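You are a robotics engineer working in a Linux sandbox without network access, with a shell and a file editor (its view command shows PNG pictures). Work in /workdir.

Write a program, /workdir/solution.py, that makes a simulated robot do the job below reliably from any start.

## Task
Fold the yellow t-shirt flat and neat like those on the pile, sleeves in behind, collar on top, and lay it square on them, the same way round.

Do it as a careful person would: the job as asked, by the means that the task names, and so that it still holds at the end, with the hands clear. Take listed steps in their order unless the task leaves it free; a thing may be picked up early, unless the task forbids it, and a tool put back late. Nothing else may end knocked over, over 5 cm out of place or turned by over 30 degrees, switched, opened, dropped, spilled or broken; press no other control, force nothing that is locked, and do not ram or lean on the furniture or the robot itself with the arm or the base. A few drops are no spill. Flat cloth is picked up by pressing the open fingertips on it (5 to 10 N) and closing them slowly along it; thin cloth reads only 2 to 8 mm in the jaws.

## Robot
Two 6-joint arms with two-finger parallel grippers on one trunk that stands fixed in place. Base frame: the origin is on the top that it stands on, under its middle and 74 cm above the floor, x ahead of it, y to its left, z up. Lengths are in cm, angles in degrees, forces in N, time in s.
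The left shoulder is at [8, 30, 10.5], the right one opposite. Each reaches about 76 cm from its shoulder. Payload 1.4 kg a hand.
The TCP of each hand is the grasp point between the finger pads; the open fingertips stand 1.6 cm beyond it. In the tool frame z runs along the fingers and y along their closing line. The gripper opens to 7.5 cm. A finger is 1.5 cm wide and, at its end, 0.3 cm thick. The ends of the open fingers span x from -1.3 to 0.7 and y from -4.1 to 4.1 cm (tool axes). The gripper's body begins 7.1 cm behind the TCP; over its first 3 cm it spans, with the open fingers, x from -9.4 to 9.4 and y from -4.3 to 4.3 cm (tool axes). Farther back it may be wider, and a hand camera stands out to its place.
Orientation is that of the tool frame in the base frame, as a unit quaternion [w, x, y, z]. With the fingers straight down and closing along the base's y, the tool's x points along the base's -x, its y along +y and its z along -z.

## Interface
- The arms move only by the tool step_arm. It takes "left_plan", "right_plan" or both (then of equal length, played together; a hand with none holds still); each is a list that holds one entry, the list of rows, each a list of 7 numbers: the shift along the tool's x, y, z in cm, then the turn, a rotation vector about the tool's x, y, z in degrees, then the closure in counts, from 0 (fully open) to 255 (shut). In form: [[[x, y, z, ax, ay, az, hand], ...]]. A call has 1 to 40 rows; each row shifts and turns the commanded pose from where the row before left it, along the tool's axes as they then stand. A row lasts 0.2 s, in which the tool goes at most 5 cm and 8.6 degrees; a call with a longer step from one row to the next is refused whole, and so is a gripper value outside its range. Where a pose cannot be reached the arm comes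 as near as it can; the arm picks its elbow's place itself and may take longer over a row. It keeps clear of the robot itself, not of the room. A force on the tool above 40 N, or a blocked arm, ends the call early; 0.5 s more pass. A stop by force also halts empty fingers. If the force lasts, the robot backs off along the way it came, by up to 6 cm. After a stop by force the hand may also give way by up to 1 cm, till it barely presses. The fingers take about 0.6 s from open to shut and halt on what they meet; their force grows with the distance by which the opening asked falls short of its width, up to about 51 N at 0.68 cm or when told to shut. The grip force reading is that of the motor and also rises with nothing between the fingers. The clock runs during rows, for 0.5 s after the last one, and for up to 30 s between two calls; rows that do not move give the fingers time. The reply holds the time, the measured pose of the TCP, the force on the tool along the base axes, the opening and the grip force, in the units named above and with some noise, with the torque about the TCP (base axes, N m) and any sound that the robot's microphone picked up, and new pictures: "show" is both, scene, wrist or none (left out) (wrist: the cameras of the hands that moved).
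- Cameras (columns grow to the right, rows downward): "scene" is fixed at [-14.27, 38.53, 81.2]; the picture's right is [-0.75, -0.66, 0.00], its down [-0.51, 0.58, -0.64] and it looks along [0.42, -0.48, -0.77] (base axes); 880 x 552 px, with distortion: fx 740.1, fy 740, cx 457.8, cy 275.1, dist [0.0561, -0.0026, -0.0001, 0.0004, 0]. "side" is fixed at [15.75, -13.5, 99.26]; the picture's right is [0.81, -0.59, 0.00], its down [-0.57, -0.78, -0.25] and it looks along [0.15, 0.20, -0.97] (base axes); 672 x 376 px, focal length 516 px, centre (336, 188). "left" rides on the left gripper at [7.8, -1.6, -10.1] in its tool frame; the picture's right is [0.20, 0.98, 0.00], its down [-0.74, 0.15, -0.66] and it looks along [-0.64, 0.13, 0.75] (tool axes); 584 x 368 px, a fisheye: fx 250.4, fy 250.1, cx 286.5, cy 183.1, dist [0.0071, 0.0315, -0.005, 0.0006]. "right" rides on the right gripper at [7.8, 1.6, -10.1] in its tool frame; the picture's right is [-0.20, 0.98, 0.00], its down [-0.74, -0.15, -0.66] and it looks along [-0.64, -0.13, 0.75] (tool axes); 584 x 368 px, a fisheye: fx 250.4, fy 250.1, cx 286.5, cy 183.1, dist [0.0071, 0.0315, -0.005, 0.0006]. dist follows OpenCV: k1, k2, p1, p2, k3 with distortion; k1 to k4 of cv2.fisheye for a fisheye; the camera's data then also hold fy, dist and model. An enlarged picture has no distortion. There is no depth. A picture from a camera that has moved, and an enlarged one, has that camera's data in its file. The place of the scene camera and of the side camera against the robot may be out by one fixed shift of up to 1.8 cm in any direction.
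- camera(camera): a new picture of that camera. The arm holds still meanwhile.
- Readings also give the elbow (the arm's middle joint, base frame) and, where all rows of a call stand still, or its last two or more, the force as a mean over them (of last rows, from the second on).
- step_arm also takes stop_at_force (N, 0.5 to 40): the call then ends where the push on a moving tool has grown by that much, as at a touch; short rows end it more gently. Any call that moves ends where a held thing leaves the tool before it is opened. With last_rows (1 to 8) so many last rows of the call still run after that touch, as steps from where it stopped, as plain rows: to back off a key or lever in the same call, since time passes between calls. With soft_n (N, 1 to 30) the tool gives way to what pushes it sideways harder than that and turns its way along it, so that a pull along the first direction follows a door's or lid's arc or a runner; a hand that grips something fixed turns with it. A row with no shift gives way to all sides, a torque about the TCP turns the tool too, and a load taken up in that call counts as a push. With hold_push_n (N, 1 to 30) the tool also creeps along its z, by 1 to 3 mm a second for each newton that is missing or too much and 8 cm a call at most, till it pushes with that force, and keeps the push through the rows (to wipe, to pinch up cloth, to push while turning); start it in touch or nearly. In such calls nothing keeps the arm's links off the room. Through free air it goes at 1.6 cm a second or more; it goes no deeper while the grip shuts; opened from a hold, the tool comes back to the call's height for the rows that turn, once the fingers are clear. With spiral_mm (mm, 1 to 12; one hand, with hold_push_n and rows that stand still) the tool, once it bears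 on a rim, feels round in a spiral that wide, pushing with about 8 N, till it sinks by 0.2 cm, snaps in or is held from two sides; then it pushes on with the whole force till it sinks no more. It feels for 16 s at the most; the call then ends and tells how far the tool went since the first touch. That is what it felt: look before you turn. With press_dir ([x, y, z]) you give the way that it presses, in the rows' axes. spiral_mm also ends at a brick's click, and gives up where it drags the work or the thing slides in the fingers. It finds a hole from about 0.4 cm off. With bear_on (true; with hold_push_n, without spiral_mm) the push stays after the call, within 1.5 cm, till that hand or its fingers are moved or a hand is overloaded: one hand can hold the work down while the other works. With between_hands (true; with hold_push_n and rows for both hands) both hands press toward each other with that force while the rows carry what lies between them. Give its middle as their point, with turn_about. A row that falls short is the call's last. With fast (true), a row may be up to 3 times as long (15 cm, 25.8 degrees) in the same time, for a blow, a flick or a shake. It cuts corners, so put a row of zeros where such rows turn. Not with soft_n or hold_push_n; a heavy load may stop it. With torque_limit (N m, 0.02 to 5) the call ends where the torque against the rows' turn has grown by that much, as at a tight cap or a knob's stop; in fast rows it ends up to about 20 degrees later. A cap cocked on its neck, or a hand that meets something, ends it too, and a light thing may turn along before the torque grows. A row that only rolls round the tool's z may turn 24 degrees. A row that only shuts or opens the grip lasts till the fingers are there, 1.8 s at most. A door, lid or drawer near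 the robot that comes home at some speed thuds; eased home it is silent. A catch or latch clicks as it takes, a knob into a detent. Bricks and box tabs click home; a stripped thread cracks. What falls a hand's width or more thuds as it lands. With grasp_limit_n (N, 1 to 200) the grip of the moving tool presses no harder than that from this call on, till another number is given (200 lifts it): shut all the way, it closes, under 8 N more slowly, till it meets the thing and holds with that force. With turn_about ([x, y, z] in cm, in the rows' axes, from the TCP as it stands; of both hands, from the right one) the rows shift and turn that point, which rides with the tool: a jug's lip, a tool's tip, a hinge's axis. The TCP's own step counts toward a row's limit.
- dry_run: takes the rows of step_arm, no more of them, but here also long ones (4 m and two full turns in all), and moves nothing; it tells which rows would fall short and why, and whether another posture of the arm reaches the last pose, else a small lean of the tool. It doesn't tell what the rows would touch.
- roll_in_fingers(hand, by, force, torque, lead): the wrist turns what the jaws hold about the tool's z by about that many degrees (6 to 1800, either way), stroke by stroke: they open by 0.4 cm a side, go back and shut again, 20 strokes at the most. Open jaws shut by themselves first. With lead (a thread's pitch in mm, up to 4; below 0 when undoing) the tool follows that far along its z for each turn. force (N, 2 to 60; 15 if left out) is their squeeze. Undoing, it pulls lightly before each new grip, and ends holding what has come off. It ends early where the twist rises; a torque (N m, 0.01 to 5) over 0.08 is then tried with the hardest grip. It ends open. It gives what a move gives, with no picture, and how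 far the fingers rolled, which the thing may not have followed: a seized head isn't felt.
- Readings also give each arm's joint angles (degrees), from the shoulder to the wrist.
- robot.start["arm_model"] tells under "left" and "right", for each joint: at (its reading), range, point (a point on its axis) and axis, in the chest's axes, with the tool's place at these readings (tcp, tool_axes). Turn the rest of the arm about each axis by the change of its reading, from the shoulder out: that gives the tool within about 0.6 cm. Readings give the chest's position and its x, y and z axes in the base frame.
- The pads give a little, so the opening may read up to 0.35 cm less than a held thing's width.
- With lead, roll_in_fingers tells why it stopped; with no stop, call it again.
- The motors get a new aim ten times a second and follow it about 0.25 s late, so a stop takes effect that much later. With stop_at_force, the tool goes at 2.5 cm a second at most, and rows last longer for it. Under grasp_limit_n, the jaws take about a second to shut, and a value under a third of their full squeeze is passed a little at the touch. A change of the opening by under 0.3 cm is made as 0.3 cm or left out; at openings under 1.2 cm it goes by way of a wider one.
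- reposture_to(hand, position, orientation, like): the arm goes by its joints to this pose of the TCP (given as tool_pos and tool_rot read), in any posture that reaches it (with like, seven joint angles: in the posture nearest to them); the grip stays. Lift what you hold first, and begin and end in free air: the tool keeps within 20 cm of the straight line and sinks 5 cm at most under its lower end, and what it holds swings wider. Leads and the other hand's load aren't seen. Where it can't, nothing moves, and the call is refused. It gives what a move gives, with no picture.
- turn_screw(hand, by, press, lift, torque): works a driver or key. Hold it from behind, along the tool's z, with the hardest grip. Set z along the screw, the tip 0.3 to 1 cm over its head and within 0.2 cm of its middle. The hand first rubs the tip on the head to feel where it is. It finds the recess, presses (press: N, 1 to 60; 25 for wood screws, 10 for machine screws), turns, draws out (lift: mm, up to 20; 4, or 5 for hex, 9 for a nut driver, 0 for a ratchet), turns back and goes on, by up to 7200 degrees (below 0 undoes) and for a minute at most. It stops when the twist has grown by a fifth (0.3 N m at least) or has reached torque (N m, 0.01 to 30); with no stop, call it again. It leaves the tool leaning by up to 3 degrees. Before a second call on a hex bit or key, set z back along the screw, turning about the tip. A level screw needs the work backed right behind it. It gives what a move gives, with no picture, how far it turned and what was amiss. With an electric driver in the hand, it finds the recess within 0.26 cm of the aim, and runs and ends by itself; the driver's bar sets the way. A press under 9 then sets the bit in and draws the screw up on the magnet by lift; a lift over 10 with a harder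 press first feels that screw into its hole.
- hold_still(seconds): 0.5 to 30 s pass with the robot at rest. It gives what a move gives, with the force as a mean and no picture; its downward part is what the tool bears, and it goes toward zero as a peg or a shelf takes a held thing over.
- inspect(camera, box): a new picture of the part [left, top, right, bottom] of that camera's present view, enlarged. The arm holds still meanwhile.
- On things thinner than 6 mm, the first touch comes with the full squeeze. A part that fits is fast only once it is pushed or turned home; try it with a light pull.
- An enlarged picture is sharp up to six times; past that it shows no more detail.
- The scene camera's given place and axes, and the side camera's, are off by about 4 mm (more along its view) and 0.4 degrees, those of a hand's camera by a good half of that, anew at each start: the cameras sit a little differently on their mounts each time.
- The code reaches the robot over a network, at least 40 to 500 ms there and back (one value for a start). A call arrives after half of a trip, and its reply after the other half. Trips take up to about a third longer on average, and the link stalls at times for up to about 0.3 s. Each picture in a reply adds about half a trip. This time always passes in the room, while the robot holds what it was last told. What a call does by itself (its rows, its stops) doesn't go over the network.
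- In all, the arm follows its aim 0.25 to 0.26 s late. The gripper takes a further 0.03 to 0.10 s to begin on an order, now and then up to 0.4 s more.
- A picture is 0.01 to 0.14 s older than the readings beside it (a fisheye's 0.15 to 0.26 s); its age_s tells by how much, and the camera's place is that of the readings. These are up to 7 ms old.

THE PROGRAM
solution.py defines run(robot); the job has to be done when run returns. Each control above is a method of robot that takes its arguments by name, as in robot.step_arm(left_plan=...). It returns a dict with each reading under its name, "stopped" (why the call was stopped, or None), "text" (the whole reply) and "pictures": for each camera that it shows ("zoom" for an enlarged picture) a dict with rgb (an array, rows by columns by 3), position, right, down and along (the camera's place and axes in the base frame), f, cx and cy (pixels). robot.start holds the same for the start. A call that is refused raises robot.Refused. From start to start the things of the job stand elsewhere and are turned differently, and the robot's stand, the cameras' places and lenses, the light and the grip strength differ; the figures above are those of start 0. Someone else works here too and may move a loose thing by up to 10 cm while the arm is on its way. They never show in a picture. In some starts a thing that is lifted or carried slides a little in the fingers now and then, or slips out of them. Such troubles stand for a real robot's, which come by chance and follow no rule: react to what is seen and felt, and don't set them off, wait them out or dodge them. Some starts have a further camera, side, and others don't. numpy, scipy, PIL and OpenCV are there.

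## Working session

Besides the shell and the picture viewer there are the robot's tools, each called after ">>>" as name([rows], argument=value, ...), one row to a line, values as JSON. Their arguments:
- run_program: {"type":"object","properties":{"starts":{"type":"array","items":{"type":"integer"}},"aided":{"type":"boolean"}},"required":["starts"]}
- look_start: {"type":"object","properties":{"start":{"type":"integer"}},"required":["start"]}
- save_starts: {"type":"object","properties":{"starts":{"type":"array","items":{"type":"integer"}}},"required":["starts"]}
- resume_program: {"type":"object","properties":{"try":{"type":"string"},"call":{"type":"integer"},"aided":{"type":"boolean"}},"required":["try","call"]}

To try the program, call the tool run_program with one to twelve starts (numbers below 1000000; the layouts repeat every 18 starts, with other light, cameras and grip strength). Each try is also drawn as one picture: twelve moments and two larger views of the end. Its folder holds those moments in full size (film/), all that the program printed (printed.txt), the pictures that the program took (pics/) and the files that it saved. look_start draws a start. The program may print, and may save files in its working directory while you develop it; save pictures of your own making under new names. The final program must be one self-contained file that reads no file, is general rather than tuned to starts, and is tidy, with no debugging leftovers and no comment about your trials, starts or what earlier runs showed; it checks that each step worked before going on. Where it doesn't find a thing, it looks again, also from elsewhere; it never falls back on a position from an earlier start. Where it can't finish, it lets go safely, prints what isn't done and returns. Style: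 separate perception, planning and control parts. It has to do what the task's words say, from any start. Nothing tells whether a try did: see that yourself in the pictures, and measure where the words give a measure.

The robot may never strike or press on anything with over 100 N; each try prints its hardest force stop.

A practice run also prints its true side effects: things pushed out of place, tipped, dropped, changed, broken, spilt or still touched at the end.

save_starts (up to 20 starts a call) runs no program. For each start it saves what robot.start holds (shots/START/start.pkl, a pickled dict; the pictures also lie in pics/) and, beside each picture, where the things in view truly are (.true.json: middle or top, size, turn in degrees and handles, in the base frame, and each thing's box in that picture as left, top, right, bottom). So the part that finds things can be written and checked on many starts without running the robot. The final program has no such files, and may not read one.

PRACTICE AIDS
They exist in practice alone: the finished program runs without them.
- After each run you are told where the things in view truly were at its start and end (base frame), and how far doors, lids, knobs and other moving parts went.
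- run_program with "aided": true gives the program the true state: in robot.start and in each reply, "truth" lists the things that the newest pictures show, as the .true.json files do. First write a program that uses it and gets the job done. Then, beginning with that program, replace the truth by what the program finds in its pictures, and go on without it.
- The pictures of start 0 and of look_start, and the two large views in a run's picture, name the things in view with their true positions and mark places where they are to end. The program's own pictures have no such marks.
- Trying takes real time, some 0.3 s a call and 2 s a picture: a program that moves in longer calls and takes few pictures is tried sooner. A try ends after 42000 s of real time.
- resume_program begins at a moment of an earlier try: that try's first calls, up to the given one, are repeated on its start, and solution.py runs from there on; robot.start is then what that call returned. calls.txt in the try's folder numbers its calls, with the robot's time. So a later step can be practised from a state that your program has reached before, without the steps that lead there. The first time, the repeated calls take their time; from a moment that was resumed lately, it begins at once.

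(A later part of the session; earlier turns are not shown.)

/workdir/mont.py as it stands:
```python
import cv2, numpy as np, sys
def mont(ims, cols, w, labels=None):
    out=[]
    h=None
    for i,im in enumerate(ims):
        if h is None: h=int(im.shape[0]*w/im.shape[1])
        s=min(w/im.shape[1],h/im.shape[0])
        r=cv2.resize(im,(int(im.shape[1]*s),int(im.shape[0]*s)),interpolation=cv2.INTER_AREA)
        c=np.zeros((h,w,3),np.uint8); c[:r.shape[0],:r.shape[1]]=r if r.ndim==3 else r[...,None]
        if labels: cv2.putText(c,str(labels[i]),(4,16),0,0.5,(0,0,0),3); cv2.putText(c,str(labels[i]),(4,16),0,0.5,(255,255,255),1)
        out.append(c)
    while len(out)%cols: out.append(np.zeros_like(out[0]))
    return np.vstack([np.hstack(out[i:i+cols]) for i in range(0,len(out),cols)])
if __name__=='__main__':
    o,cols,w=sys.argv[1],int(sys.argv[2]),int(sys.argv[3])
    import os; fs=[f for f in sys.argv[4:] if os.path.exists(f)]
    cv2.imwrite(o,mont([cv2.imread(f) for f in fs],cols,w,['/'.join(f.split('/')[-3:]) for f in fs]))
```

>>> run_program(starts=[72,74,75,76,77,79,81,83,84,85,88,99], aided=true)

```text
start 72: the program ran to its end; ended at 431 s after 203 calls; force stops 0; side effects: none; picture: runs/040_start72/film.png
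truly, at the start (base frame, cm): yellow t-shirt middle [24.2, 17.5, 3.6], its own corners (two of the hem, then the upper outer ends) [[24.3, 18.5, 2.4], [23.5, 18.8, 0.1], [24.7, 12.7, 0.1], [17.4, 25.2, 0.1]], the middle of its top edge [17.5, 15.3, 0.5], 18% lying open; folded teal t-shirt middle [24.0, 51.3, 3.1], turned 87.0 degrees; folded red t-shirt middle [24.2, 52.4, 1.0], turned 85.0 degrees
truly, at the end (base frame, cm): yellow t-shirt middle [24.3, 52.2, 5.4], its own corners (two of the hem, then the upper outer ends) [[14.0, 47.9, 5.0], [14.6, 58.4, 4.4], [20.1, 49.4, 5.7], [22.8, 55.9, 4.6]], the middle of its top edge [12.7, 51.4, 4.2], 28% lying open; folded teal t-shirt middle [24.0, 51.3, 3.1], turned 87.0 degrees; folded red t-shirt middle [24.2, 52.4, 1.0], turned 85.0 degrees

start 74: the program ran to its end; ended at 326 s after 146 calls; force stops 0; side effects: none; picture: runs/040_start74/film.png
truly, at the start (base frame, cm): yellow t-shirt middle [18.4, 9.7, 3.6], its own corners (two of the hem, then the upper outer ends) [[18.7, 10.7, 2.4], [17.9, 11.1, 0.1], [18.0, 4.9, 0.1], [13.1, 18.4, 0.1]], the middle of its top edge [11.4, 8.7, 0.5], 18% lying open; folded teal t-shirt middle [22.6, 55.8, 3.1], turned 79.0 degrees; folded red t-shirt middle [22.9, 57.0, 1.0], turned 76.0 degrees
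truly, at the end (base frame, cm): yellow t-shirt middle [24.0, 56.9, 5.3], its own corners (two of the hem, then the upper outer ends) [[14.0, 55.2, 4.5], [16.4, 63.2, 4.9], [19.9, 51.6, 5.2], [22.3, 60.8, 5.5]], the middle of its top edge [12.5, 59.1, 4.3], 29% lying open; folded teal t-shirt middle [22.6, 55.8, 3.1], turned 79.0 degrees; folded red t-shirt middle [22.9, 57.0, 1.0], turned 76.0 degrees; sun cap middle [-13.0, 64.0, 4.7], turned 160.0 degrees

start 75: the program ran to its end; ended at 344 s after 165 calls; force stops 0; side effects: none; picture: runs/040_start75/film.png
truly, at the start (base frame, cm): yellow t-shirt middle [21.1, 12.8, 3.6], its own corners (two of the hem, then the upper outer ends) [[21.9, 13.4, 2.4], [21.5, 14.2, 0.1], [18.1, 9.0, 0.1], [21.6, 23.0, 0.1]], the middle of its top edge [14.7, 15.9, 0.5], 18% lying open; folded teal t-shirt middle [25.7, 53.1, 3.1], turned 115.0 degrees; folded red t-shirt middle [25.5, 54.1, 1.0], turned 113.0 degrees
truly, at the end (base frame, cm): yellow t-shirt middle [23.9, -3.8, 0.7], its own corners (two of the hem, then the upper outer ends) [[38.5, 14.0, 0.2], [16.1, 21.7, 1.8], [28.2, -9.2, 1.0], [40.2, -20.3, 0.5]], the middle of its top edge [14.7, -23.5, 1.3], 70% lying open; folded teal t-shirt middle [25.7, 53.2, 3.1], turned 116.0 degrees; folded red t-shirt middle [25.5, 54.1, 1.0], turned 113.0 degrees
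Not done: cap.

start 76: the program ran to its end; ended at 343 s after 162 calls; force stops 1, the hardest at 41 N; side effects: none; picture: runs/040_start76/film.png
truly, at the start (base frame, cm): yellow t-shirt middle [22.9, 13.6, 3.6], its own corners (two of the hem, then the upper outer ends) [[23.3, 14.5, 2.4], [22.6, 15.0, 0.1], [22.1, 8.8, 0.1], [18.4, 22.8, 0.1]], the middle of its top edge [15.8, 13.2, 0.5], 18% lying open; folded teal t-shirt middle [29.6, 41.6, 3.1], turned 61.0 degrees; folded red t-shirt middle [30.3, 41.8, 1.0], turned 59.0 degrees
truly, at the end (base frame, cm): yellow t-shirt middle [22.4, -0.7, 0.9], its own corners (two of the hem, then the upper outer ends) [[16.7, 16.4, 3.2], [18.3, 18.9, 0.2], [44.1, -0.8, 0.6], [21.5, -14.8, 0.9]], the middle of its top edge [26.1, -19.1, 0.6], 63% lying open; folded teal t-shirt middle [29.6, 41.6, 3.1], turned 61.0 degrees; folded red t-shirt middle [30.3, 41.8, 1.0], turned 59.0 degrees; sun cap middle [-8.0, 59.0, 4.7], turned 160.0 degrees
Not done: cap.

start 77: the program ran to its end; ended at 444 s after 212 calls; force stops 1, the hardest at 40 N; side effects: none; picture: runs/040_start77/film.png
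truly, at the start (base frame, cm): yellow t-shirt middle [18.6, 6.3, 3.6], its own corners (two of the hem, then the upper outer ends) [[19.3, 7.0, 2.4], [18.8, 7.7, 0.1], [16.2, 2.1, 0.1], [17.6, 16.4, 0.1]], the middle of its top edge [11.9, 8.4, 0.5], 18% lying open; folded teal t-shirt middle [18.0, 56.5, 3.1], turned 82.0 degrees; folded red t-shirt middle [18.3, 57.9, 1.0], turned 79.0 degrees
truly, at the end (base frame, cm): yellow t-shirt middle [18.4, 57.3, 5.4], its own corners (two of the hem, then the upper outer ends) [[9.3, 53.2, 4.9], [10.3, 64.9, 4.6], [14.6, 53.5, 5.6], [16.0, 62.6, 5.0]], the middle of its top edge [6.5, 55.7, 4.3], 28% lying open; folded teal t-shirt middle [18.0, 56.5, 3.1], turned 82.0 degrees; folded red t-shirt middle [18.3, 57.9, 1.0], turned 79.0 degrees

start 79: the program ran to its end; ended at 247 s after 143 calls; force stops 0; side effects: none; picture: runs/040_start79/film.png
truly, at the start (base frame, cm): yellow t-shirt middle [19.2, 14.5, 3.6], its own corners (two of the hem, then the upper outer ends) [[19.7, 15.4, 2.4], [19.1, 16.0, 0.1], [17.9, 9.9, 0.1], [15.8, 24.2, 0.1]], the middle of its top edge [12.2, 15.0, 0.5], 18% lying open; folded teal t-shirt middle [14.0, 50.5, 3.1], turned 65.0 degrees; folded red t-shirt middle [14.6, 50.7, 1.0], turned 63.0 degrees
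truly, at the end (base frame, cm): yellow t-shirt middle [15.6, 49.2, 5.8], its own corners (two of the hem, then the upper outer ends) [[9.4, 43.2, 1.8], [9.5, 58.3, 4.4], [11.5, 46.8, 5.4], [12.0, 52.3, 5.8]], the middle of its top edge [5.7, 48.7, 4.3], 27% lying open; folded teal t-shirt middle [14.2, 51.8, 3.1], turned 68.0 degrees; folded red t-shirt middle [14.6, 50.8, 1.0], turned 63.0 degrees

start 81: the program ran to its end; ended at 337 s after 161 calls; force stops 1, the hardest at 41 N; side effects: none; picture: runs/040_start81/film.png
truly, at the start (base frame, cm): yellow t-shirt middle [20.6, -13.6, 3.6], its own corners (two of the hem, then the upper outer ends) [[19.7, -14.2, 2.4], [20.0, -15.0, 0.1], [23.8, -10.1, 0.1], [19.3, -23.8, 0.1]], the middle of its top edge [26.7, -17.2, 0.5], 18% lying open; sun cap middle [43.0, -64.0, 4.7], turned -20.0 degrees
truly, at the end (base frame, cm): yellow t-shirt middle [26.9, -1.9, 0.5], its own corners (two of the hem, then the upper outer ends) [[17.8, 19.7, 0.7], [38.4, 20.2, 0.2], [48.7, -10.4, 0.1], [25.2, -14.3, 0.8]], the middle of its top edge [26.1, -21.7, 0.2], 79% lying open; sun cap middle [43.0, -64.0, 4.7], turned -20.0 degrees; folded teal t-shirt middle [7.5, -55.1, 3.1], turned -85.0 degrees; folded red t-shirt middle [7.7, -55.7, 1.0], turned -88.0 degrees
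Not done: cap.

start 83: the program ran to its end; ended at 234 s after 125 calls; force stops 0; side effects: none; picture: runs/040_start83/film.png
truly, at the start (base frame, cm): yellow t-shirt middle [20.9, -3.6, 3.6], its own corners (two of the hem, then the upper outer ends) [[21.6, -2.9, 2.4], [21.2, -2.2, 0.1], [18.2, -7.7, 0.1], [20.4, 6.6, 0.1]], the middle of its top edge [14.2, -1.1, 0.5], 18% lying open; folded teal t-shirt middle [26.5, 34.2, 3.1], turned 91.0 degrees; folded red t-shirt middle [26.5, 35.1, 1.0], turned 88.0 degrees
truly, at the end (base frame, cm): yellow t-shirt middle [28.3, 34.6, 5.5], its own corners (two of the hem, then the upper outer ends) [[17.8, 29.9, 4.3], [20.2, 37.4, 4.7], [26.4, 29.4, 5.1], [23.7, 36.2, 5.8]], the middle of its top edge [17.0, 33.5, 4.3], 28% lying open; folded teal t-shirt middle [26.4, 34.4, 3.1], turned 92.0 degrees; folded red t-shirt middle [26.5, 35.1, 1.0], turned 88.0 degrees

start 84: the program ran to its end; ended at 349 s after 160 calls; force stops 1, the hardest at 50 N; side effects: none; picture: runs/040_start84/film.png
truly, at the start (base frame, cm): yellow t-shirt middle [22.8, 16.3, 3.6], its own corners (two of the hem, then the upper outer ends) [[23.2, 17.3, 2.4], [22.5, 17.8, 0.1], [21.8, 11.6, 0.1], [18.5, 25.6, 0.1]], the middle of its top edge [15.7, 16.2, 0.5], 18% lying open; folded teal t-shirt middle [17.7, 57.3, 3.1], turned 99.0 degrees; folded red t-shirt middle [17.4, 57.5, 1.0], turned 96.0 degrees
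truly, at the end (base frame, cm): yellow t-shirt middle [24.7, 5.7, 0.7], its own corners (two of the hem, then the upper outer ends) [[16.5, -15.9, 1.1], [39.1, -14.5, 0.4], [44.9, 19.7, 1.0], [25.7, 11.3, 3.0]], the middle of its top edge [22.9, 10.0, 0.2], 64% lying open; folded teal t-shirt middle [17.7, 57.3, 3.1], turned 99.0 degrees; folded red t-shirt middle [17.4, 57.5, 1.0], turned 96.0 degrees
Not done: cap.

start 85: the program ran to its end; ended at 341 s after 130 calls; force stops 0; side effects: none; picture: runs/040_start85/film.png
truly, at the start (base frame, cm): yellow t-shirt middle [25.9, 9.7, 3.6], its own corners (two of the hem, then the upper outer ends) [[26.0, 10.7, 2.4], [25.2, 11.0, 0.1], [26.3, 4.9, 0.1], [19.2, 17.5, 0.1]], the middle of its top edge [19.1, 7.6, 0.5], 18% lying open; folded teal t-shirt middle [30.0, 35.5, 3.1], turned 110.0 degrees; folded red t-shirt middle [29.7, 36.1, 1.0], turned 107.0 degrees
truly, at the end (base frame, cm): yellow t-shirt middle [23.6, -9.9, 0.9], its own corners (two of the hem, then the upper outer ends) [[23.7, -2.6, 0.6], [16.4, 7.3, 1.3], [42.2, 4.2, 0.6], [18.3, -32.9, 2.0]], the middle of its top edge [35.5, -21.0, 0.2], 59% lying open; folded teal t-shirt middle [30.0, 35.5, 3.1], turned 110.0 degrees; folded red t-shirt middle [29.7, 36.1, 1.0], turned 107.0 degrees; sun cap middle [-8.0, 59.0, 4.7], turned 160.0 degrees
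Not done: cap.

start 88: the program ran to its end; ended at 348 s after 148 calls; force stops 0; side effects: none; picture: runs/040_start88/film.png
truly, at the start (base frame, cm): yellow t-shirt middle [25.1, 10.5, 3.6], its own corners (two of the hem, then the upper outer ends) [[25.4, 11.5, 2.4], [24.7, 12.0, 0.1], [24.5, 5.7, 0.1], [20.2, 19.5, 0.1]], the middle of its top edge [18.0, 9.9, 0.5], 18% lying open; folded teal t-shirt middle [28.2, 37.3, 3.1], turned 85.0 degrees; folded red t-shirt middle [28.4, 38.6, 1.0], turned 82.0 degrees
truly, at the end (base frame, cm): yellow t-shirt middle [26.8, 3.5, 0.6], its own corners (two of the hem, then the upper outer ends) [[36.0, -17.4, 0.2], [18.6, -17.6, 1.2], [23.0, 16.6, 0.7], [47.4, 9.2, 0.6]], the middle of its top edge [25.2, 22.1, 0.6], 78% lying open; folded teal t-shirt middle [28.2, 37.3, 3.1], turned 85.0 degrees; folded red t-shirt middle [28.4, 38.6, 1.0], turned 82.0 degrees; sun cap middle [-8.0, 59.0, 4.7], turned 160.0 degrees
Not done: cap.

start 99: the program ran to its end; ended at 456 s after 211 calls; force stops 0; side effects: none; picture: runs/040_start99/film.png
truly, at the start (base frame, cm): yellow t-shirt middle [20.6, -13.6, 3.6], its own corners (two of the hem, then the upper outer ends) [[19.7, -14.2, 2.4], [20.0, -15.0, 0.1], [23.8, -10.1, 0.1], [19.3, -23.8, 0.1]], the middle of its top edge [26.7, -17.2, 0.5], 18% lying open; sun cap middle [43.0, -64.0, 4.7], turned -20.0 degrees; folded teal t-shirt middle [7.5, -55.1, 3.1], turned -85.0 degrees; folded red t-shirt middle [7.7, -55.7, 1.0], turned -88.0 degrees
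truly, at the end (base frame, cm): yellow t-shirt middle [6.4, -55.4, 5.6], its own corners (two of the hem, then the upper outer ends) [[14.5, -51.0, 5.0], [15.1, -60.4, 4.9], [8.5, -50.2, 5.2], [10.7, -58.3, 5.7]], the middle of its top edge [16.6, -51.9, 4.4], 29% lying open; folded teal t-shirt middle [7.5, -55.1, 3.1], turned -85.0 degrees; folded red t-shirt middle [7.7, -55.7, 1.0], turned -88.0 degrees; sun cap middle [43.0, -64.0, 4.7], turned -20.0 degrees
```

```bash
cd /workdir; for d in runs/040_start*; do echo "-- $d"; grep -E "^== s|TROUBLE|NOTE (flaw|edges|held|near)|ON PILE.*top_z': [6-9]" $d/log.txt | grep -vE "pile \[|pile [0-9]|track|close" | sed -E 's/\[\(array.*//; s/ \[\]$//; s/^== //' | cut -c1-230 | tr '\n' '|' | cut -c1-2600; echo; done
```

```text
-- runs/040_start72
s04 corner None A264 P0 t17 |s05 corner None A398 P0 t31 |s06 corner None A538 P0 t46 |s07 corner None A994 P0 t70 |TROUBLE a hand holds no cloth|s08 side 28 A998 P0 t79 |s09 fold 49 A1325 P44 t99 |s10 fold 52 A1236 P44 t121 |s11 first|NOTE near 11.8 9.3 0.3|NOTE flaw 1.46|s12 fold 51 A1217 P0 t144 |s13 fold 55 A1200 P38 t167 |s14 first|NOTE near 11.0 9.7 0.2|NOTE flaw 0.97|s15 first|NOTE near 10.6 9.9 0.2|NOTE flaw 0.73|NOTE flaw 0.67|s17 strip|NOTE flaw 1.0|s18 corner None A838 P0 t214 |s19 corner None A465 P1 t229 |s20 side 47 A1050 P15 t250 |s21 fold 51 A1200 P0 t268 |s22 fold 53 A1188 P28 t291 |s23 first|NOTE near 11.1 9.3 0.2|NOTE flaw 1.05|s24 first|NOTE near 11.1 9.4 0.2|NOTE flaw 1.04|NOTE flaw 0.46|s26 strip|NOTE flaw 0.67|s27 strip|NOTE flaw 0.78|s29 packet|NOTE flaw 0.54|s34 laid [-0.7  0.6] -1 P29|   ON PILE [[1.6, -3.9], [1.7, 6.6], [7.7, -2.1], [10.0, 4.5], [0.2, -0.5]] {'centre': [24.3, 52.2, 5.4], 'corners': [[13.6, 42.9, 5.1], [32.1, 42.5, 6.0], [34.0, 59.9, 7.3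], [15.2, 63.0, 3.2]], 'top_z': 9.0, 'lies_open': 0.28}|NOTE edges [-0.2 -0.5 -0.7  2.2] flaw 0.9|

-- runs/040_start74
s04 corner None A266 P0 t19 |s05 corner None A427 P0 t38 |s06 corner None A407 P0 t52 |s07 corner None A307 P0 t67 |s08 corner None A479 P0 t82 |s09 corner None A563 P26 t100 |s10 side 38 A857 P29 t122 |s11 fold 55 A1230 P0 t142 |s12 fold 47 A1185 P36 t166 |s13 first|NOTE near 9.7 9.0 0.2|NOTE flaw 0.28|s14 first|NOTE near 9.1 9.9 0.3|NOTE flaw 0.3|NOTE flaw 0.65|s16 strip|NOTE flaw 0.67|s17 strip|NOTE flaw 0.67|NOTE held back 0.3620633384215495|s19 packet|NOTE flaw 0.4|s25 laid [-0.4  1. ] -1 P37|   ON PILE [[3.1, -2.2], [4.0, 6.1], [9.6, -4.6], [10.2, 4.9], [0.9, 1.3]] {'centre': [24.0, 56.9, 5.3], 'corners': [[12.6, 49.4, 4.5], [31.1, 45.9, 5.2], [34.8, 64.1, 6.2], [17.8, 68.6, 4.0]], 'top_z': 8.6, 'lies_open': 0.29}|NOTE edges [-0.5  0.1  0.2  1.7] flaw 0.77|

-- runs/040_start75
s04 corner None A245 P0 t16 |s05 corner None A407 P0 t34 |s06 corner None A510 P1 t47 |s07 side 44 A926 P6 t66 |s08 side 32 A905 P0 t86 |s09 fold 45 A1205 P33 t104 |s10 first|NOTE near 9.8 8.3 0.4|NOTE flaw 0.63|s11 first|NOTE near 10.0 8.4 0.7|NOTE flaw 0.62|NOTE flaw 0.9|s13 strip|NOTE flaw 1.0|s14 strip|NOTE flaw 0.83|s16 packet|NOTE flaw 0.44|s22 laid [-0.7  1.5] -2 P11|   ON PILE [[3.7, -2.9], [3.6, 7.4], [8.9, -3.6], [8.1, 3.8], [1.1, 0.7]] {'centre': [26.2, 54.4, 5.4], 'corners': [[14.3, 60.1, 3.9], [22.0, 40.9, 4.9], [38.3, 50.7, 6.2], [30.3, 67.2, 4.9]], 'top_z': 8.6, 'lies_open': 0.3}|NOTE edges [-0.5 -0.4 -0.2  3.4] flaw 1.35|s23 corner None A257 P17 t264 |s24 corner None A481 P18 t278 |s25 corner None A658 P0 t298 |s26 side 40 A1243 P0 t317 |

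-- runs/040_start76
s03 corner None A263 P0 t10 |s04 corner None A361 P0 t24 |s05 corner None A538 P30 t37 |s06 side 32 A786 P0 t56 |s07 fold 49 A1218 P0 t74 |s08 fold 52 A1170 P23 t96 |s09 first|NOTE near 9.7 11.2 0.0|NOTE flaw 0.86|NOTE flaw 1.88|s10 side 37 A1196 P0 t117 |s11 side 37 A1068 P17 t139 |s12 side 35 A986 P24 t157 |s13 shoulder 35 A1123 P0 t175 |s14 side 33 A1097 P30 t193 |s15 corner None A1050 P0 t212 |s16 side 33 A827 P10 t231 |s17 corner None A923 P0 t250 |s18 corner 33 A768 P0 t270 |s19 side 32 A727 P0 t294 |s20 corner 31 A1053 P23 t312 |TROUBLE stopped in row 3 (right hand): the force on the tool passed its limit at 41 N (the readings are from after the stop); the commanded pose is now the measured one|s21 shoulder 32 A1054 P23 t319 |

-- runs/040_start77
s03 corner None A256 P0 t12 |s04 corner None A419 P0 t25 |s05 corner None A424 P0 t38 |s06 corner None A492 P3 t51 |s07 side 47 A1100 P0 t69 |TROUBLE a pose was out of reach|s08 corner None A431 P0 t83 |s09 side 41 A1058 P0 t109 |s10 side 39 A1114 P45 t133 |TROUBLE stopped in row 3 (right hand): the force on the tool passed its limit at 40 N (the readings are from after the stop); the commanded pose is now the measured one|s11 side 38 A1114 P45 t141 |s12 corner None A920 P0 t164 |s13 side 50 A978 P6 t184 |s14 side 33 A1022 P0 t202 |s15 fold 49 A1285 P44 t225 |s16 first|NOTE near 11.6 9.7 0.3|NOTE flaw 1.32|s17 fold 48 A1189 P0 t246 |s18 fold 50 A1160 P37 t268 |s19 first|NOTE near 11.0 8.2 0.3|NOTE flaw 1.12|s20 fold 47 A1148 P0 t289 |s21 fold 46 A1142 P44 t310 |s22 first|NOTE near 9.2 8.8 0.3|NOTE flaw 0.35|s23 first|NOTE near 9.3 9.4 0.3|NOTE flaw 0.2|NOTE flaw 0.69|s25 strip|NOTE flaw 0.66|s26 strip|NOTE flaw 0.82|s28 packet|NOTE flaw 0.59|s33 laid [-1.   0.8] 3 P34|   ON PILE [[3.3, -4.5], [2.7, 7.2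], [8.5, -3.4], [8.6, 5.8], [0.2, -2.4]] {'centre': [18.4, 57.3, 5.4], 'corners': [[7.4, 48.7, 5.5], [27.5, 48.2, 5.4], [28.6, 65.1, 6.2], [10.6, 68.3, 5.0]], 'top_z': 8.1, 'lies_open': 0.28}|NOTE edges [-0.8 -0.6 -0.2  1.4] flaw 1.0|

-- runs/040_start79
s03 corner None A261 P0 t9 |s04 corner None A389 P0 t22 |s05 corner None A607 P27 t34 |s06 corner None A708 P0 t51 |s07 corner None A1208 P0 t68 |s08 side 31 A921 P0 t88 |s09 fold 50 A1110 P16 t105 |s10 first|NOTE near 10.2 8.3 0.3|NOTE flaw 0.75|s11 first|NOTE near 10.1 8.9 0.5|NOTE flaw 0.48|NOTE flaw 0.53|s13 strip|NOTE flaw 0.67|s14 strip|NOTE flaw 0.66|s16 packet|NOTE flaw 0.75|s23 laid [ 0.7 -0.3] -3 P34|NOTE edges [ 1.  -2.2  0.8  0.4] flaw 0.93|

-- runs/040_start81
s03 corner None A256 P0 t16 |s04 corner None A542 P0 t33 |s05 corner None A768 P0 t51 |s06 side 38 A1183 P32 t69 |TROUBLE a hand holds no cloth|s07 side 39 A1178 P30 t82 |s08 fold 47 A1300 P0 t102 |s09 fold 50 A1166 P26 t122 |s10 first|NOTE near 10.7 8.9 0.3|NOTE flaw 0.78|s11 first|NOTE near 10.3 9.3 0.2|NOTE flaw 0.55|NOTE flaw 0.45|TROUBLE stopped in row 3 (right hand): the force on the tool passed its limit at 41 N (the readings are from after the stop); the commanded pose is now the measured one|s12 first|NOTE near 10.4 9.3 0.3|NOTE flaw 0.61|NOTE flaw 0.41|s14 strip|NOTE flaw 0.56|NOTE held back 0.5681556543378647|s15 strip|NOTE flaw 0.71|s16 strip|NOTE flaw 0.94|s17 corner None A799 P0 t193 |s18 corner None A546 P20 t214 |s19 side 43 A922 P30 t233 |s20 fold 46 A1155 P0 t251 |s21 fold 52 A1153 P34 t271 |s22 first|NOTE near 11.4 9.0 0.3|NOTE flaw 1.21|s23 fold 51 A1172 P0 t292 |s24 fold 51 A1167 P34 t313 |s25 first|NOTE near 11.3 10.0 0.2|NOTE flaw 1.16|

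-- runs/040_start83
s03 corner None A255 P0 t13 |s04 corner None A391 P0 t26 |s05 corner None A507 P0 t40 |s06 side 52 A978 P10 t60 |s07 side 37 A1043 P0 t79 |s08 fold 55 A1154 P21 t96 |s09 first|NOTE near 10.5 8.7 0.2|NOTE flaw 0.74|s10 first|NOTE near 10.6 9.2 0.4|NOTE flaw 0.7|NOTE flaw 0.47|s12 strip|NOTE flaw 0.44|s13 strip|NOTE flaw 0.57|s15 packet|NOTE flaw 0.83|s20 laid [ 0.4 -0.4] 4 P18|   ON PILE [[2.7, -4.2], [5.4, 3.2], [11.3, -5.0], [8.8, 1.9], [2.0, -0.6]] {'centre': [28.3, 34.6, 5.5], 'corners': [[17.3, 41.6, 6.7], [19.8, 23.9, 3.3], [37.3, 25.5, 5.1], [36.2, 44.5, 6.2]], 'top_z': 9.6, 'lies_open': 0.28}|NOTE edges [-0.1 -2.   1.   1.5] flaw 0.94|

-- runs/040_start84
s04 corner None A287 P0 t17 |s05 corner None A400 P5 t31 |s06 corner None A465 P12 t45 |s07 corner None A572 P0 t59 |s08 corner None A667 P0 t77 |s09 corner None A547 P0 t91 |s10 side 28 A816 P0 t111 |s11 corner None A1117 P41 t137 |s12 corner 42 A922 P44 t158 |s13 corner 29 A985 P3 t179 |TROUBLE a pose was out of reach|s14 corner 29 A985 P3 t187 |TROUBLE a pose was out of reach|s15 shoulder 29 A985 P3 t195 |TROUBLE a pose was out of reach|s16 corner 29 A986 P3 t203 |s17 corner None A588 P0 t218 |s18 side 47 A969 P0 t238 |TROUBLE a hand holds no cloth|s19 side 48 A964 P0 t252 |TROUBLE stopped in row 3 (left hand): the force on the tool passed its limit at 50 N (the readings are from after the stop); the commanded pose is now the measured one|s20 side 47 A964 P0 t261 |s21 shoulder 35 A1009 P1 t284 |s22 side 35 A1063 P0 t306 |s23 shoulder 37 A1026 P0 t326 |

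-- runs/040_start85
s03 corner None A254 P0 t17 |s04 corner None A414 P0 t36 |s05 corner None A503 P0 t50 |s06 corner None A514 P3 t64 |s07 fold 53 A1065 P27 t86 |s08 first|NOTE near 10.1 7.2 1.2|NOTE flaw 1.16|s09 side 44 A1090 P0 t109 |s10 fold 51 A1105 P13 t131 |s11 first|NOTE near 9.0 7.4 0.2|NOTE flaw 1.0|s12 fold 47 A1095 P0 t154 |s13 fold 45 A1094 P34 t180 |s14 first|NOTE near 7.6 7.7 0.2|NOTE flaw 1.15|s15 fold 40 A1059 P0 t203 |s16 side 37 A1072 P33 t228 |s17 fold 38 A1081 P0 t248 |s18 side 34 A1090 P35 t272 |s19 fold 37 A1094 P0 t292 |s20 corner None A1022 P34 t315 |

-- runs/040_start88
s03 corner None A271 P0 t15 |s04 corner None A384 P0 t31 |s05 corner None A486 P10 t45 |s06 side 45 A1113 P39 t66 |TROUBLE a hand holds no cloth|s07 side 47 A1144 P41 t76 |TROUBLE a hand does not get where it should|s08 side 48 A1146 P41 t92 |TROUBLE a hand does not get where it should|s09 shoulder 48 A1147 P41 t106 |s10 side 45 A1194 P42 t128 |s11 fold 53 A1177 P0 t147 |s12 fold 53 A1148 P34 t171 |s13 first|NOTE near 10.5 9.1 0.3|NOTE flaw 0.68|s14 first|NOTE near 10.5 9.2 0.3|NOTE flaw 0.67|NOTE flaw 0.47|s16 strip|NOTE flaw 1.22|s17 side 30 A811 P0 t224 |s18 side 32 A830 P6 t247 |s19 side 40 A1141 P0 t267 |s20 shoulder 36 A1111 P23 t286 |s21 side 36 A1188 P0 t306 |s22 shoulder 34 A1089 P24 t326 |

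-- runs/040_start99
s03 corner None A268 P0 t23 |s04 corner None A500 P0 t38 |s05 corner None A786 P0 t59 |s06 corner None A1250 P0 t79 |TROUBLE a pose was out of reach|s07 corner None A1250 P0 t87 |TROUBLE a pose was out of reach|s08 corner None A1251 P0 t96 |NOTE held back 0.43093066661385393|s09 corner None A1041 P16 t122 |s10 side 39 A820 P0 t143 |s11 corner 29 A759 P8 t164 |s12 corner 37 A798 P0 t185 |s13 shoulder 47 A1247 P47 t208 |s14 side 34 A1021 P0 t228 |s15 fold 44 A1151 P16 t249 |s16 first|NOTE near 9.2 8.9 0.2|NOTE flaw 0.29|s17 first|NOTE near 9.6 9.4 0.3|NOTE flaw 0.2|NOTE flaw 0.96|s19 strip|NOTE flaw 0.56|NOTE held back 1.4259880050109075|s20 strip|NOTE flaw 0.81|s21 strip|NOTE flaw 0.63|s22 strip|NOTE flaw 0.48|NOTE held back 0.9370181202300785|s23 strip|NOTE flaw 0.64|TROUBLE a hand holds no cloth|s24 strip|NOTE flaw 0.33|NOTE held back 2.7150910870927447|s26 packet|NOTE flaw 0.44|s31 laid [-0.9 -0. ] -1 P33|   ON PILE [[4.1, -3.5], [4.3, 5.9], [10.0, -4.8], [8.5, 3.5], [2.1, -2.4]] {'centre': [6.4, -55.4, 5.6], 'corners': [[14.9, -65.2, 4.3], [16.1, -45.0, 5.7], [-2.3, -46.6, 4.8], [-1.7, -65.1, 6.5]], 'top_z': 9.0, 'lies_open': 0.29|NOTE edges [-1.2 -1.2  1.   1.1] flaw 1.0|
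```

```bash
cd /workdir && fs=""; for s in 72 74 77 79 83 99; do fs="$fs $(ls runs/040_start$s/s*.jpg | tail -1)"; done; python mont.py tmp/a.jpg 3 600 $fs
```

```text
(no output)
```

View /workdir/tmp/a.jpg

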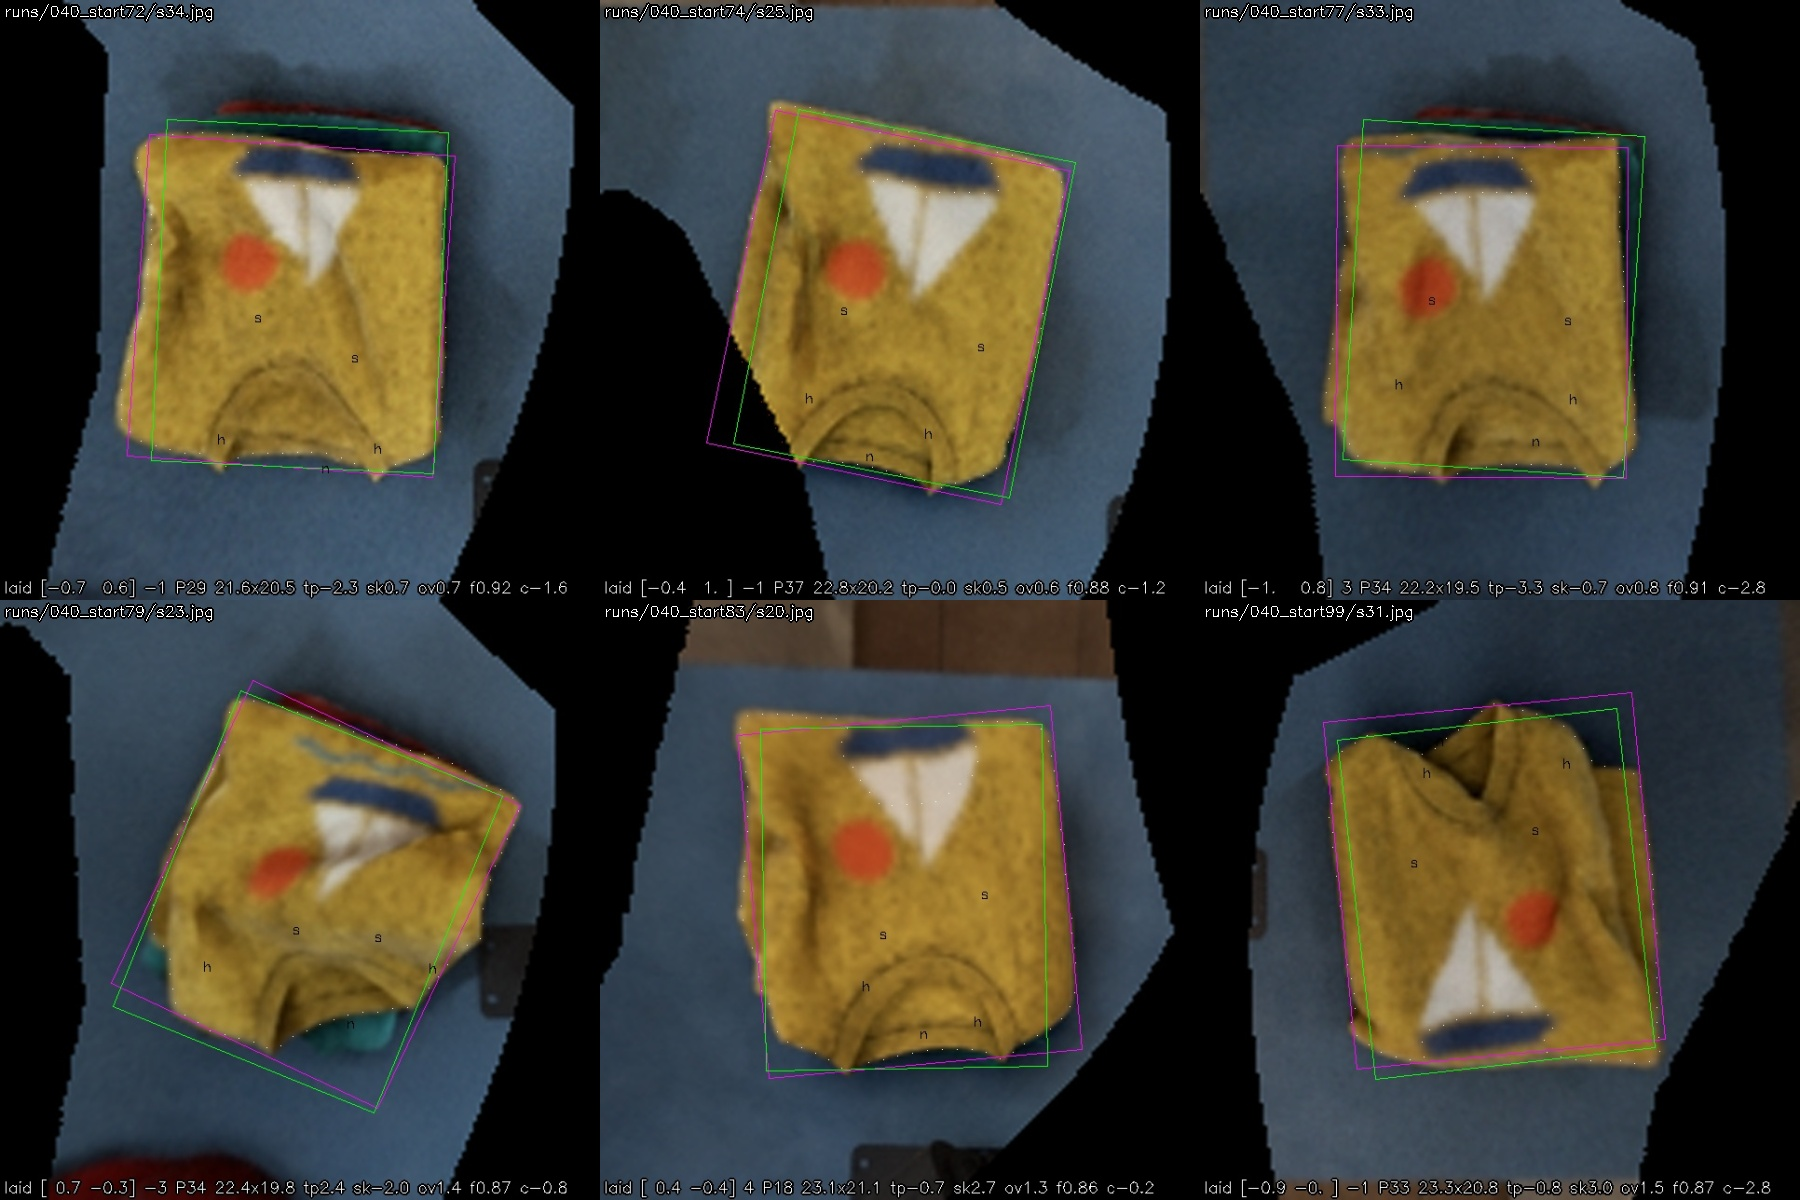

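```bash
cd /workdir && python mont.py tmp/a.jpg 5 400 runs/040_start85/s0[6-9].jpg runs/040_start85/s[12]*.jpg; python mont.py tmp/b.jpg 5 400 runs/040_start76/s0[7-9].jpg runs/040_start76/s[12]*.jpg
```

```text
(no output)
```

View /workdir/tmp/a.jpg

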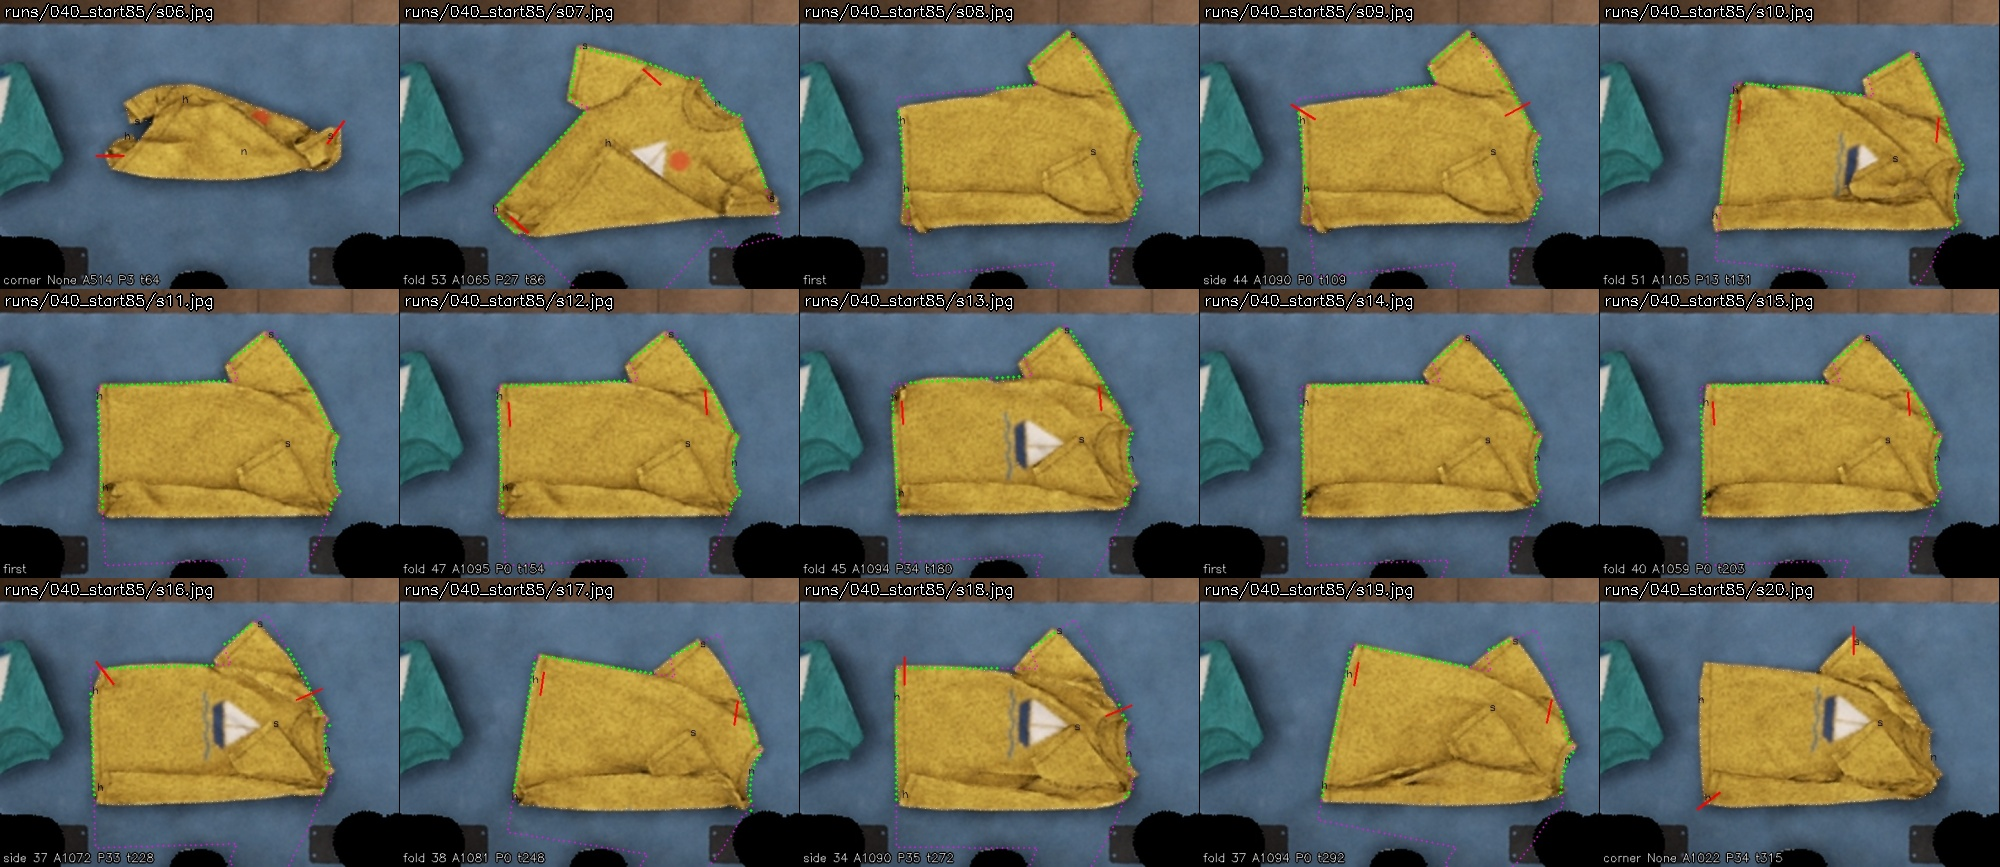

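View /workdir/tmp/b.jpg

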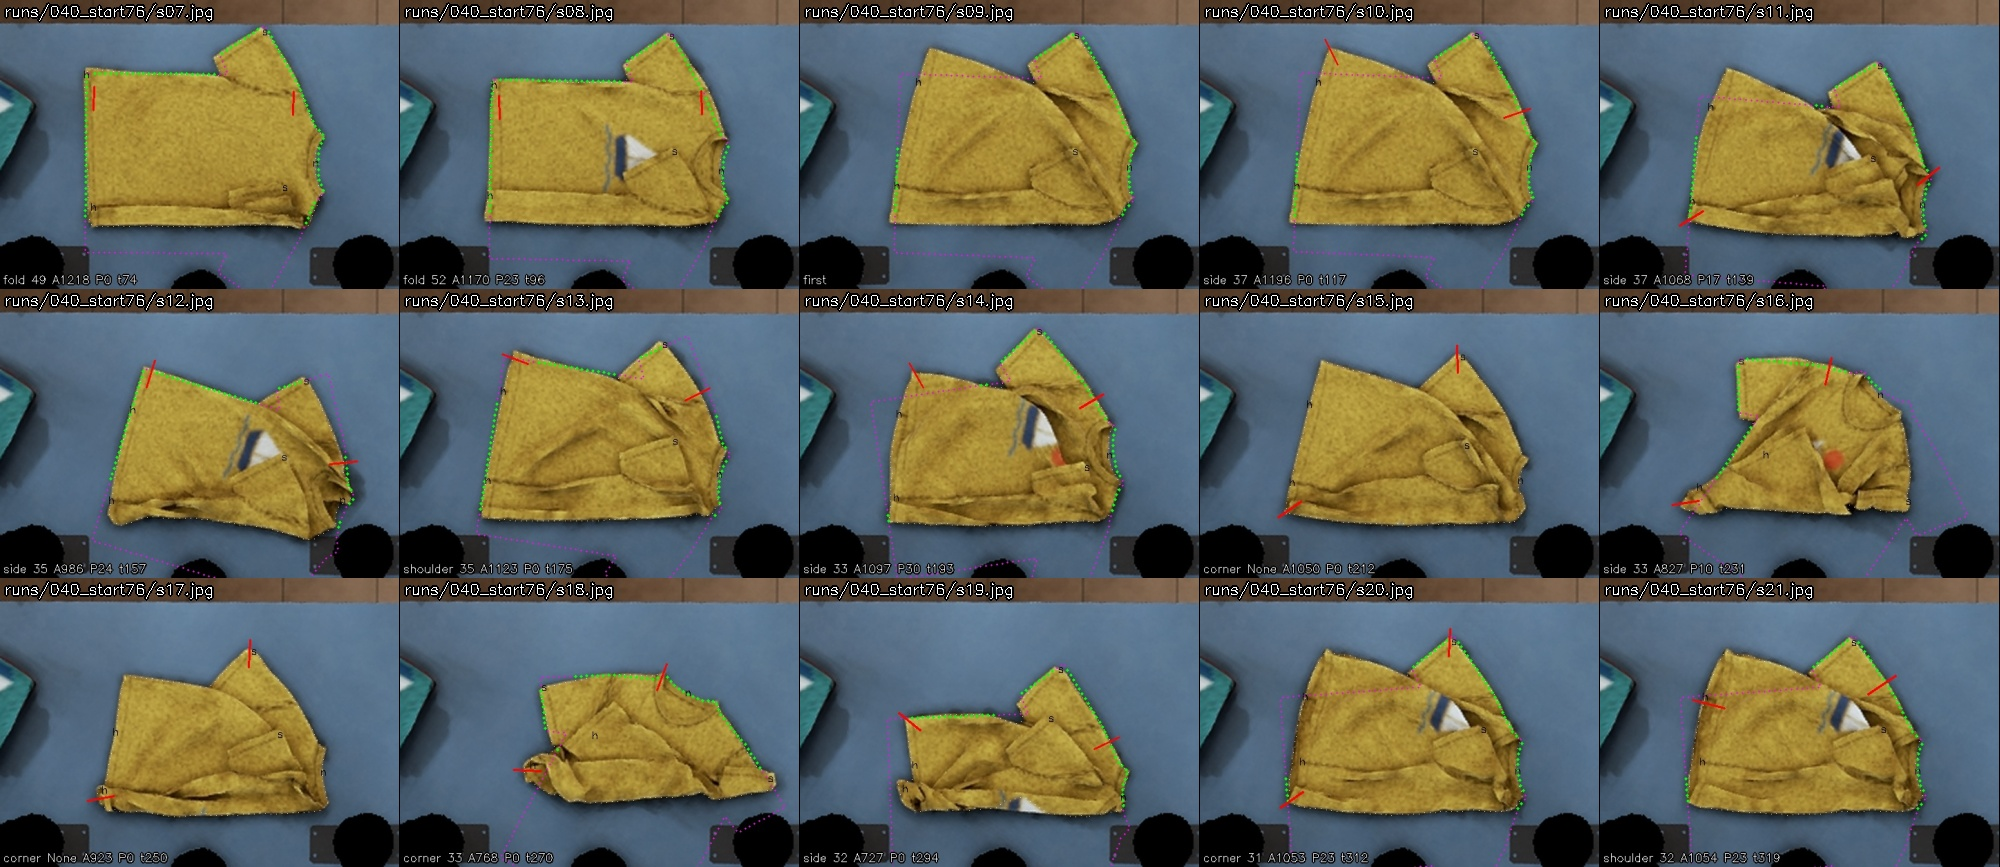

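```bash
cd /workdir && python mont.py tmp/a.jpg 5 400 runs/040_start84/s0[4-9].jpg runs/040_start84/s[12]*.jpg; python mont.py tmp/b.jpg 5 400 runs/040_start88/s0[6-9].jpg runs/040_start88/s[12]*.jpg; grep -B4 TROUBLE runs/040_start84/log.txt runs/040_start88/log.txt runs/040_start99/log.txt runs/040_start77/log.txt runs/040_start81/log.txt| grep -E "t=" | cut -c1-330
```

```text
runs/040_start84/log.txt-t=183.8 rows 7 sim 1.1 real 3  right hand out of reach, approached as far as the arm can: row 1 (row 1: the arm would meet the robot's body; short by 1.4 cm and 0.0 degrees)
runs/040_start84/log.txt-t=191.8 rows 7 sim 1.0 real 7  right hand out of reach, approached as far as the arm can: row 1 (row 1: the arm would meet the robot's body; short by 1.4 cm and 0.0 degrees)
runs/040_start84/log.txt-t=199.9 rows 7 sim 1.1 real 3  right hand out of reach, approached as far as the arm can: row 1 (row 1: the arm would meet the robot's body; short by 1.4 cm and 0.0 degrees)
runs/040_start84/log.txt-t=248.8 rows 7 sim 7.1 real 135 
runs/040_start84/log.txt-t=257.5 rows 7 sim 1.4 real 13 stopped in row 3 (left hand): the force on the tool passed its limit at 50 N (the readings are from after the stop); the commanded pose is now the measured one stops so far: 1, the hardest at 50 N stopped in row 3 (left hand): the force on the tool passed its limit at 50 N 
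runs/040_start88/log.txt-t=72.8 rows 7 sim 2.9 real 54 
runs/040_start88/log.txt-t=87.8 rows 12 sim 3.6 real 49  right hand out of reach, approached as far as the arm can: row 12 (row 12: the arm would meet the robot's body; short by 1.7 cm and 4.0 degrees)
runs/040_start88/log.txt-t=102.4 rows 10 sim 3.1 real 26  right hand out of reach, approached as far as the arm can: row 10 (row 10: the arm would meet the robot's body; short by 1.8 cm and 5.0 degrees)
runs/040_start99/log.txt-t=84.0 rows 7 sim 1.1 real 17  left hand out of reach, approached as far as the arm can: row 1 (row 1: the arm would meet the robot's body; short by 0.9 cm and 0.0 degrees)
runs/040_start99/log.txt-t=92.7 rows 7 sim 1.2 real 6  left hand out of reach, approached as far as the arm can: row 1 (row 1: the arm would meet the robot's body; short by 1.4 cm and 0.0 degrees)
runs/040_start99/log.txt-t=356.7 rows 7 sim 3.0 real 29 
runs/040_start77/log.txt-t=77.4 rows 8 sim 1.4 real 40  left hand out of reach, approached as far as the arm can: row 3 (row 3: the arm would meet the other arm; short by 4.0 cm and 12.0 degrees) right hand out of reach, approached as far as the arm can: row 3 (row 3: the arm would meet the other arm; short by 5.0 cm and 9.0 deg
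runs/040_start77/log.txt-t=137.8 rows 7 sim 1.4 real 18 stopped in row 3 (right hand): the force on the tool passed its limit at 40 N (the readings are from after the stop); the commanded pose is now the measured one stops so far: 1, the hardest at 40 N stopped in row 3 (right hand): the force on the tool passed its limit at 40 
runs/040_start81/log.txt-t=78.8 rows 7 sim 6.9 real 169 
runs/040_start81/log.txt-t=156.5 rows 7 sim 1.4 real 9 stopped in row 3 (right hand): the force on the tool passed its limit at 41 N (the readings are from after the stop); the commanded pose is now the measured one stops so far: 1, the hardest at 41 N stopped in row 3 (right hand): the force on the tool passed its limit at 41 N
```

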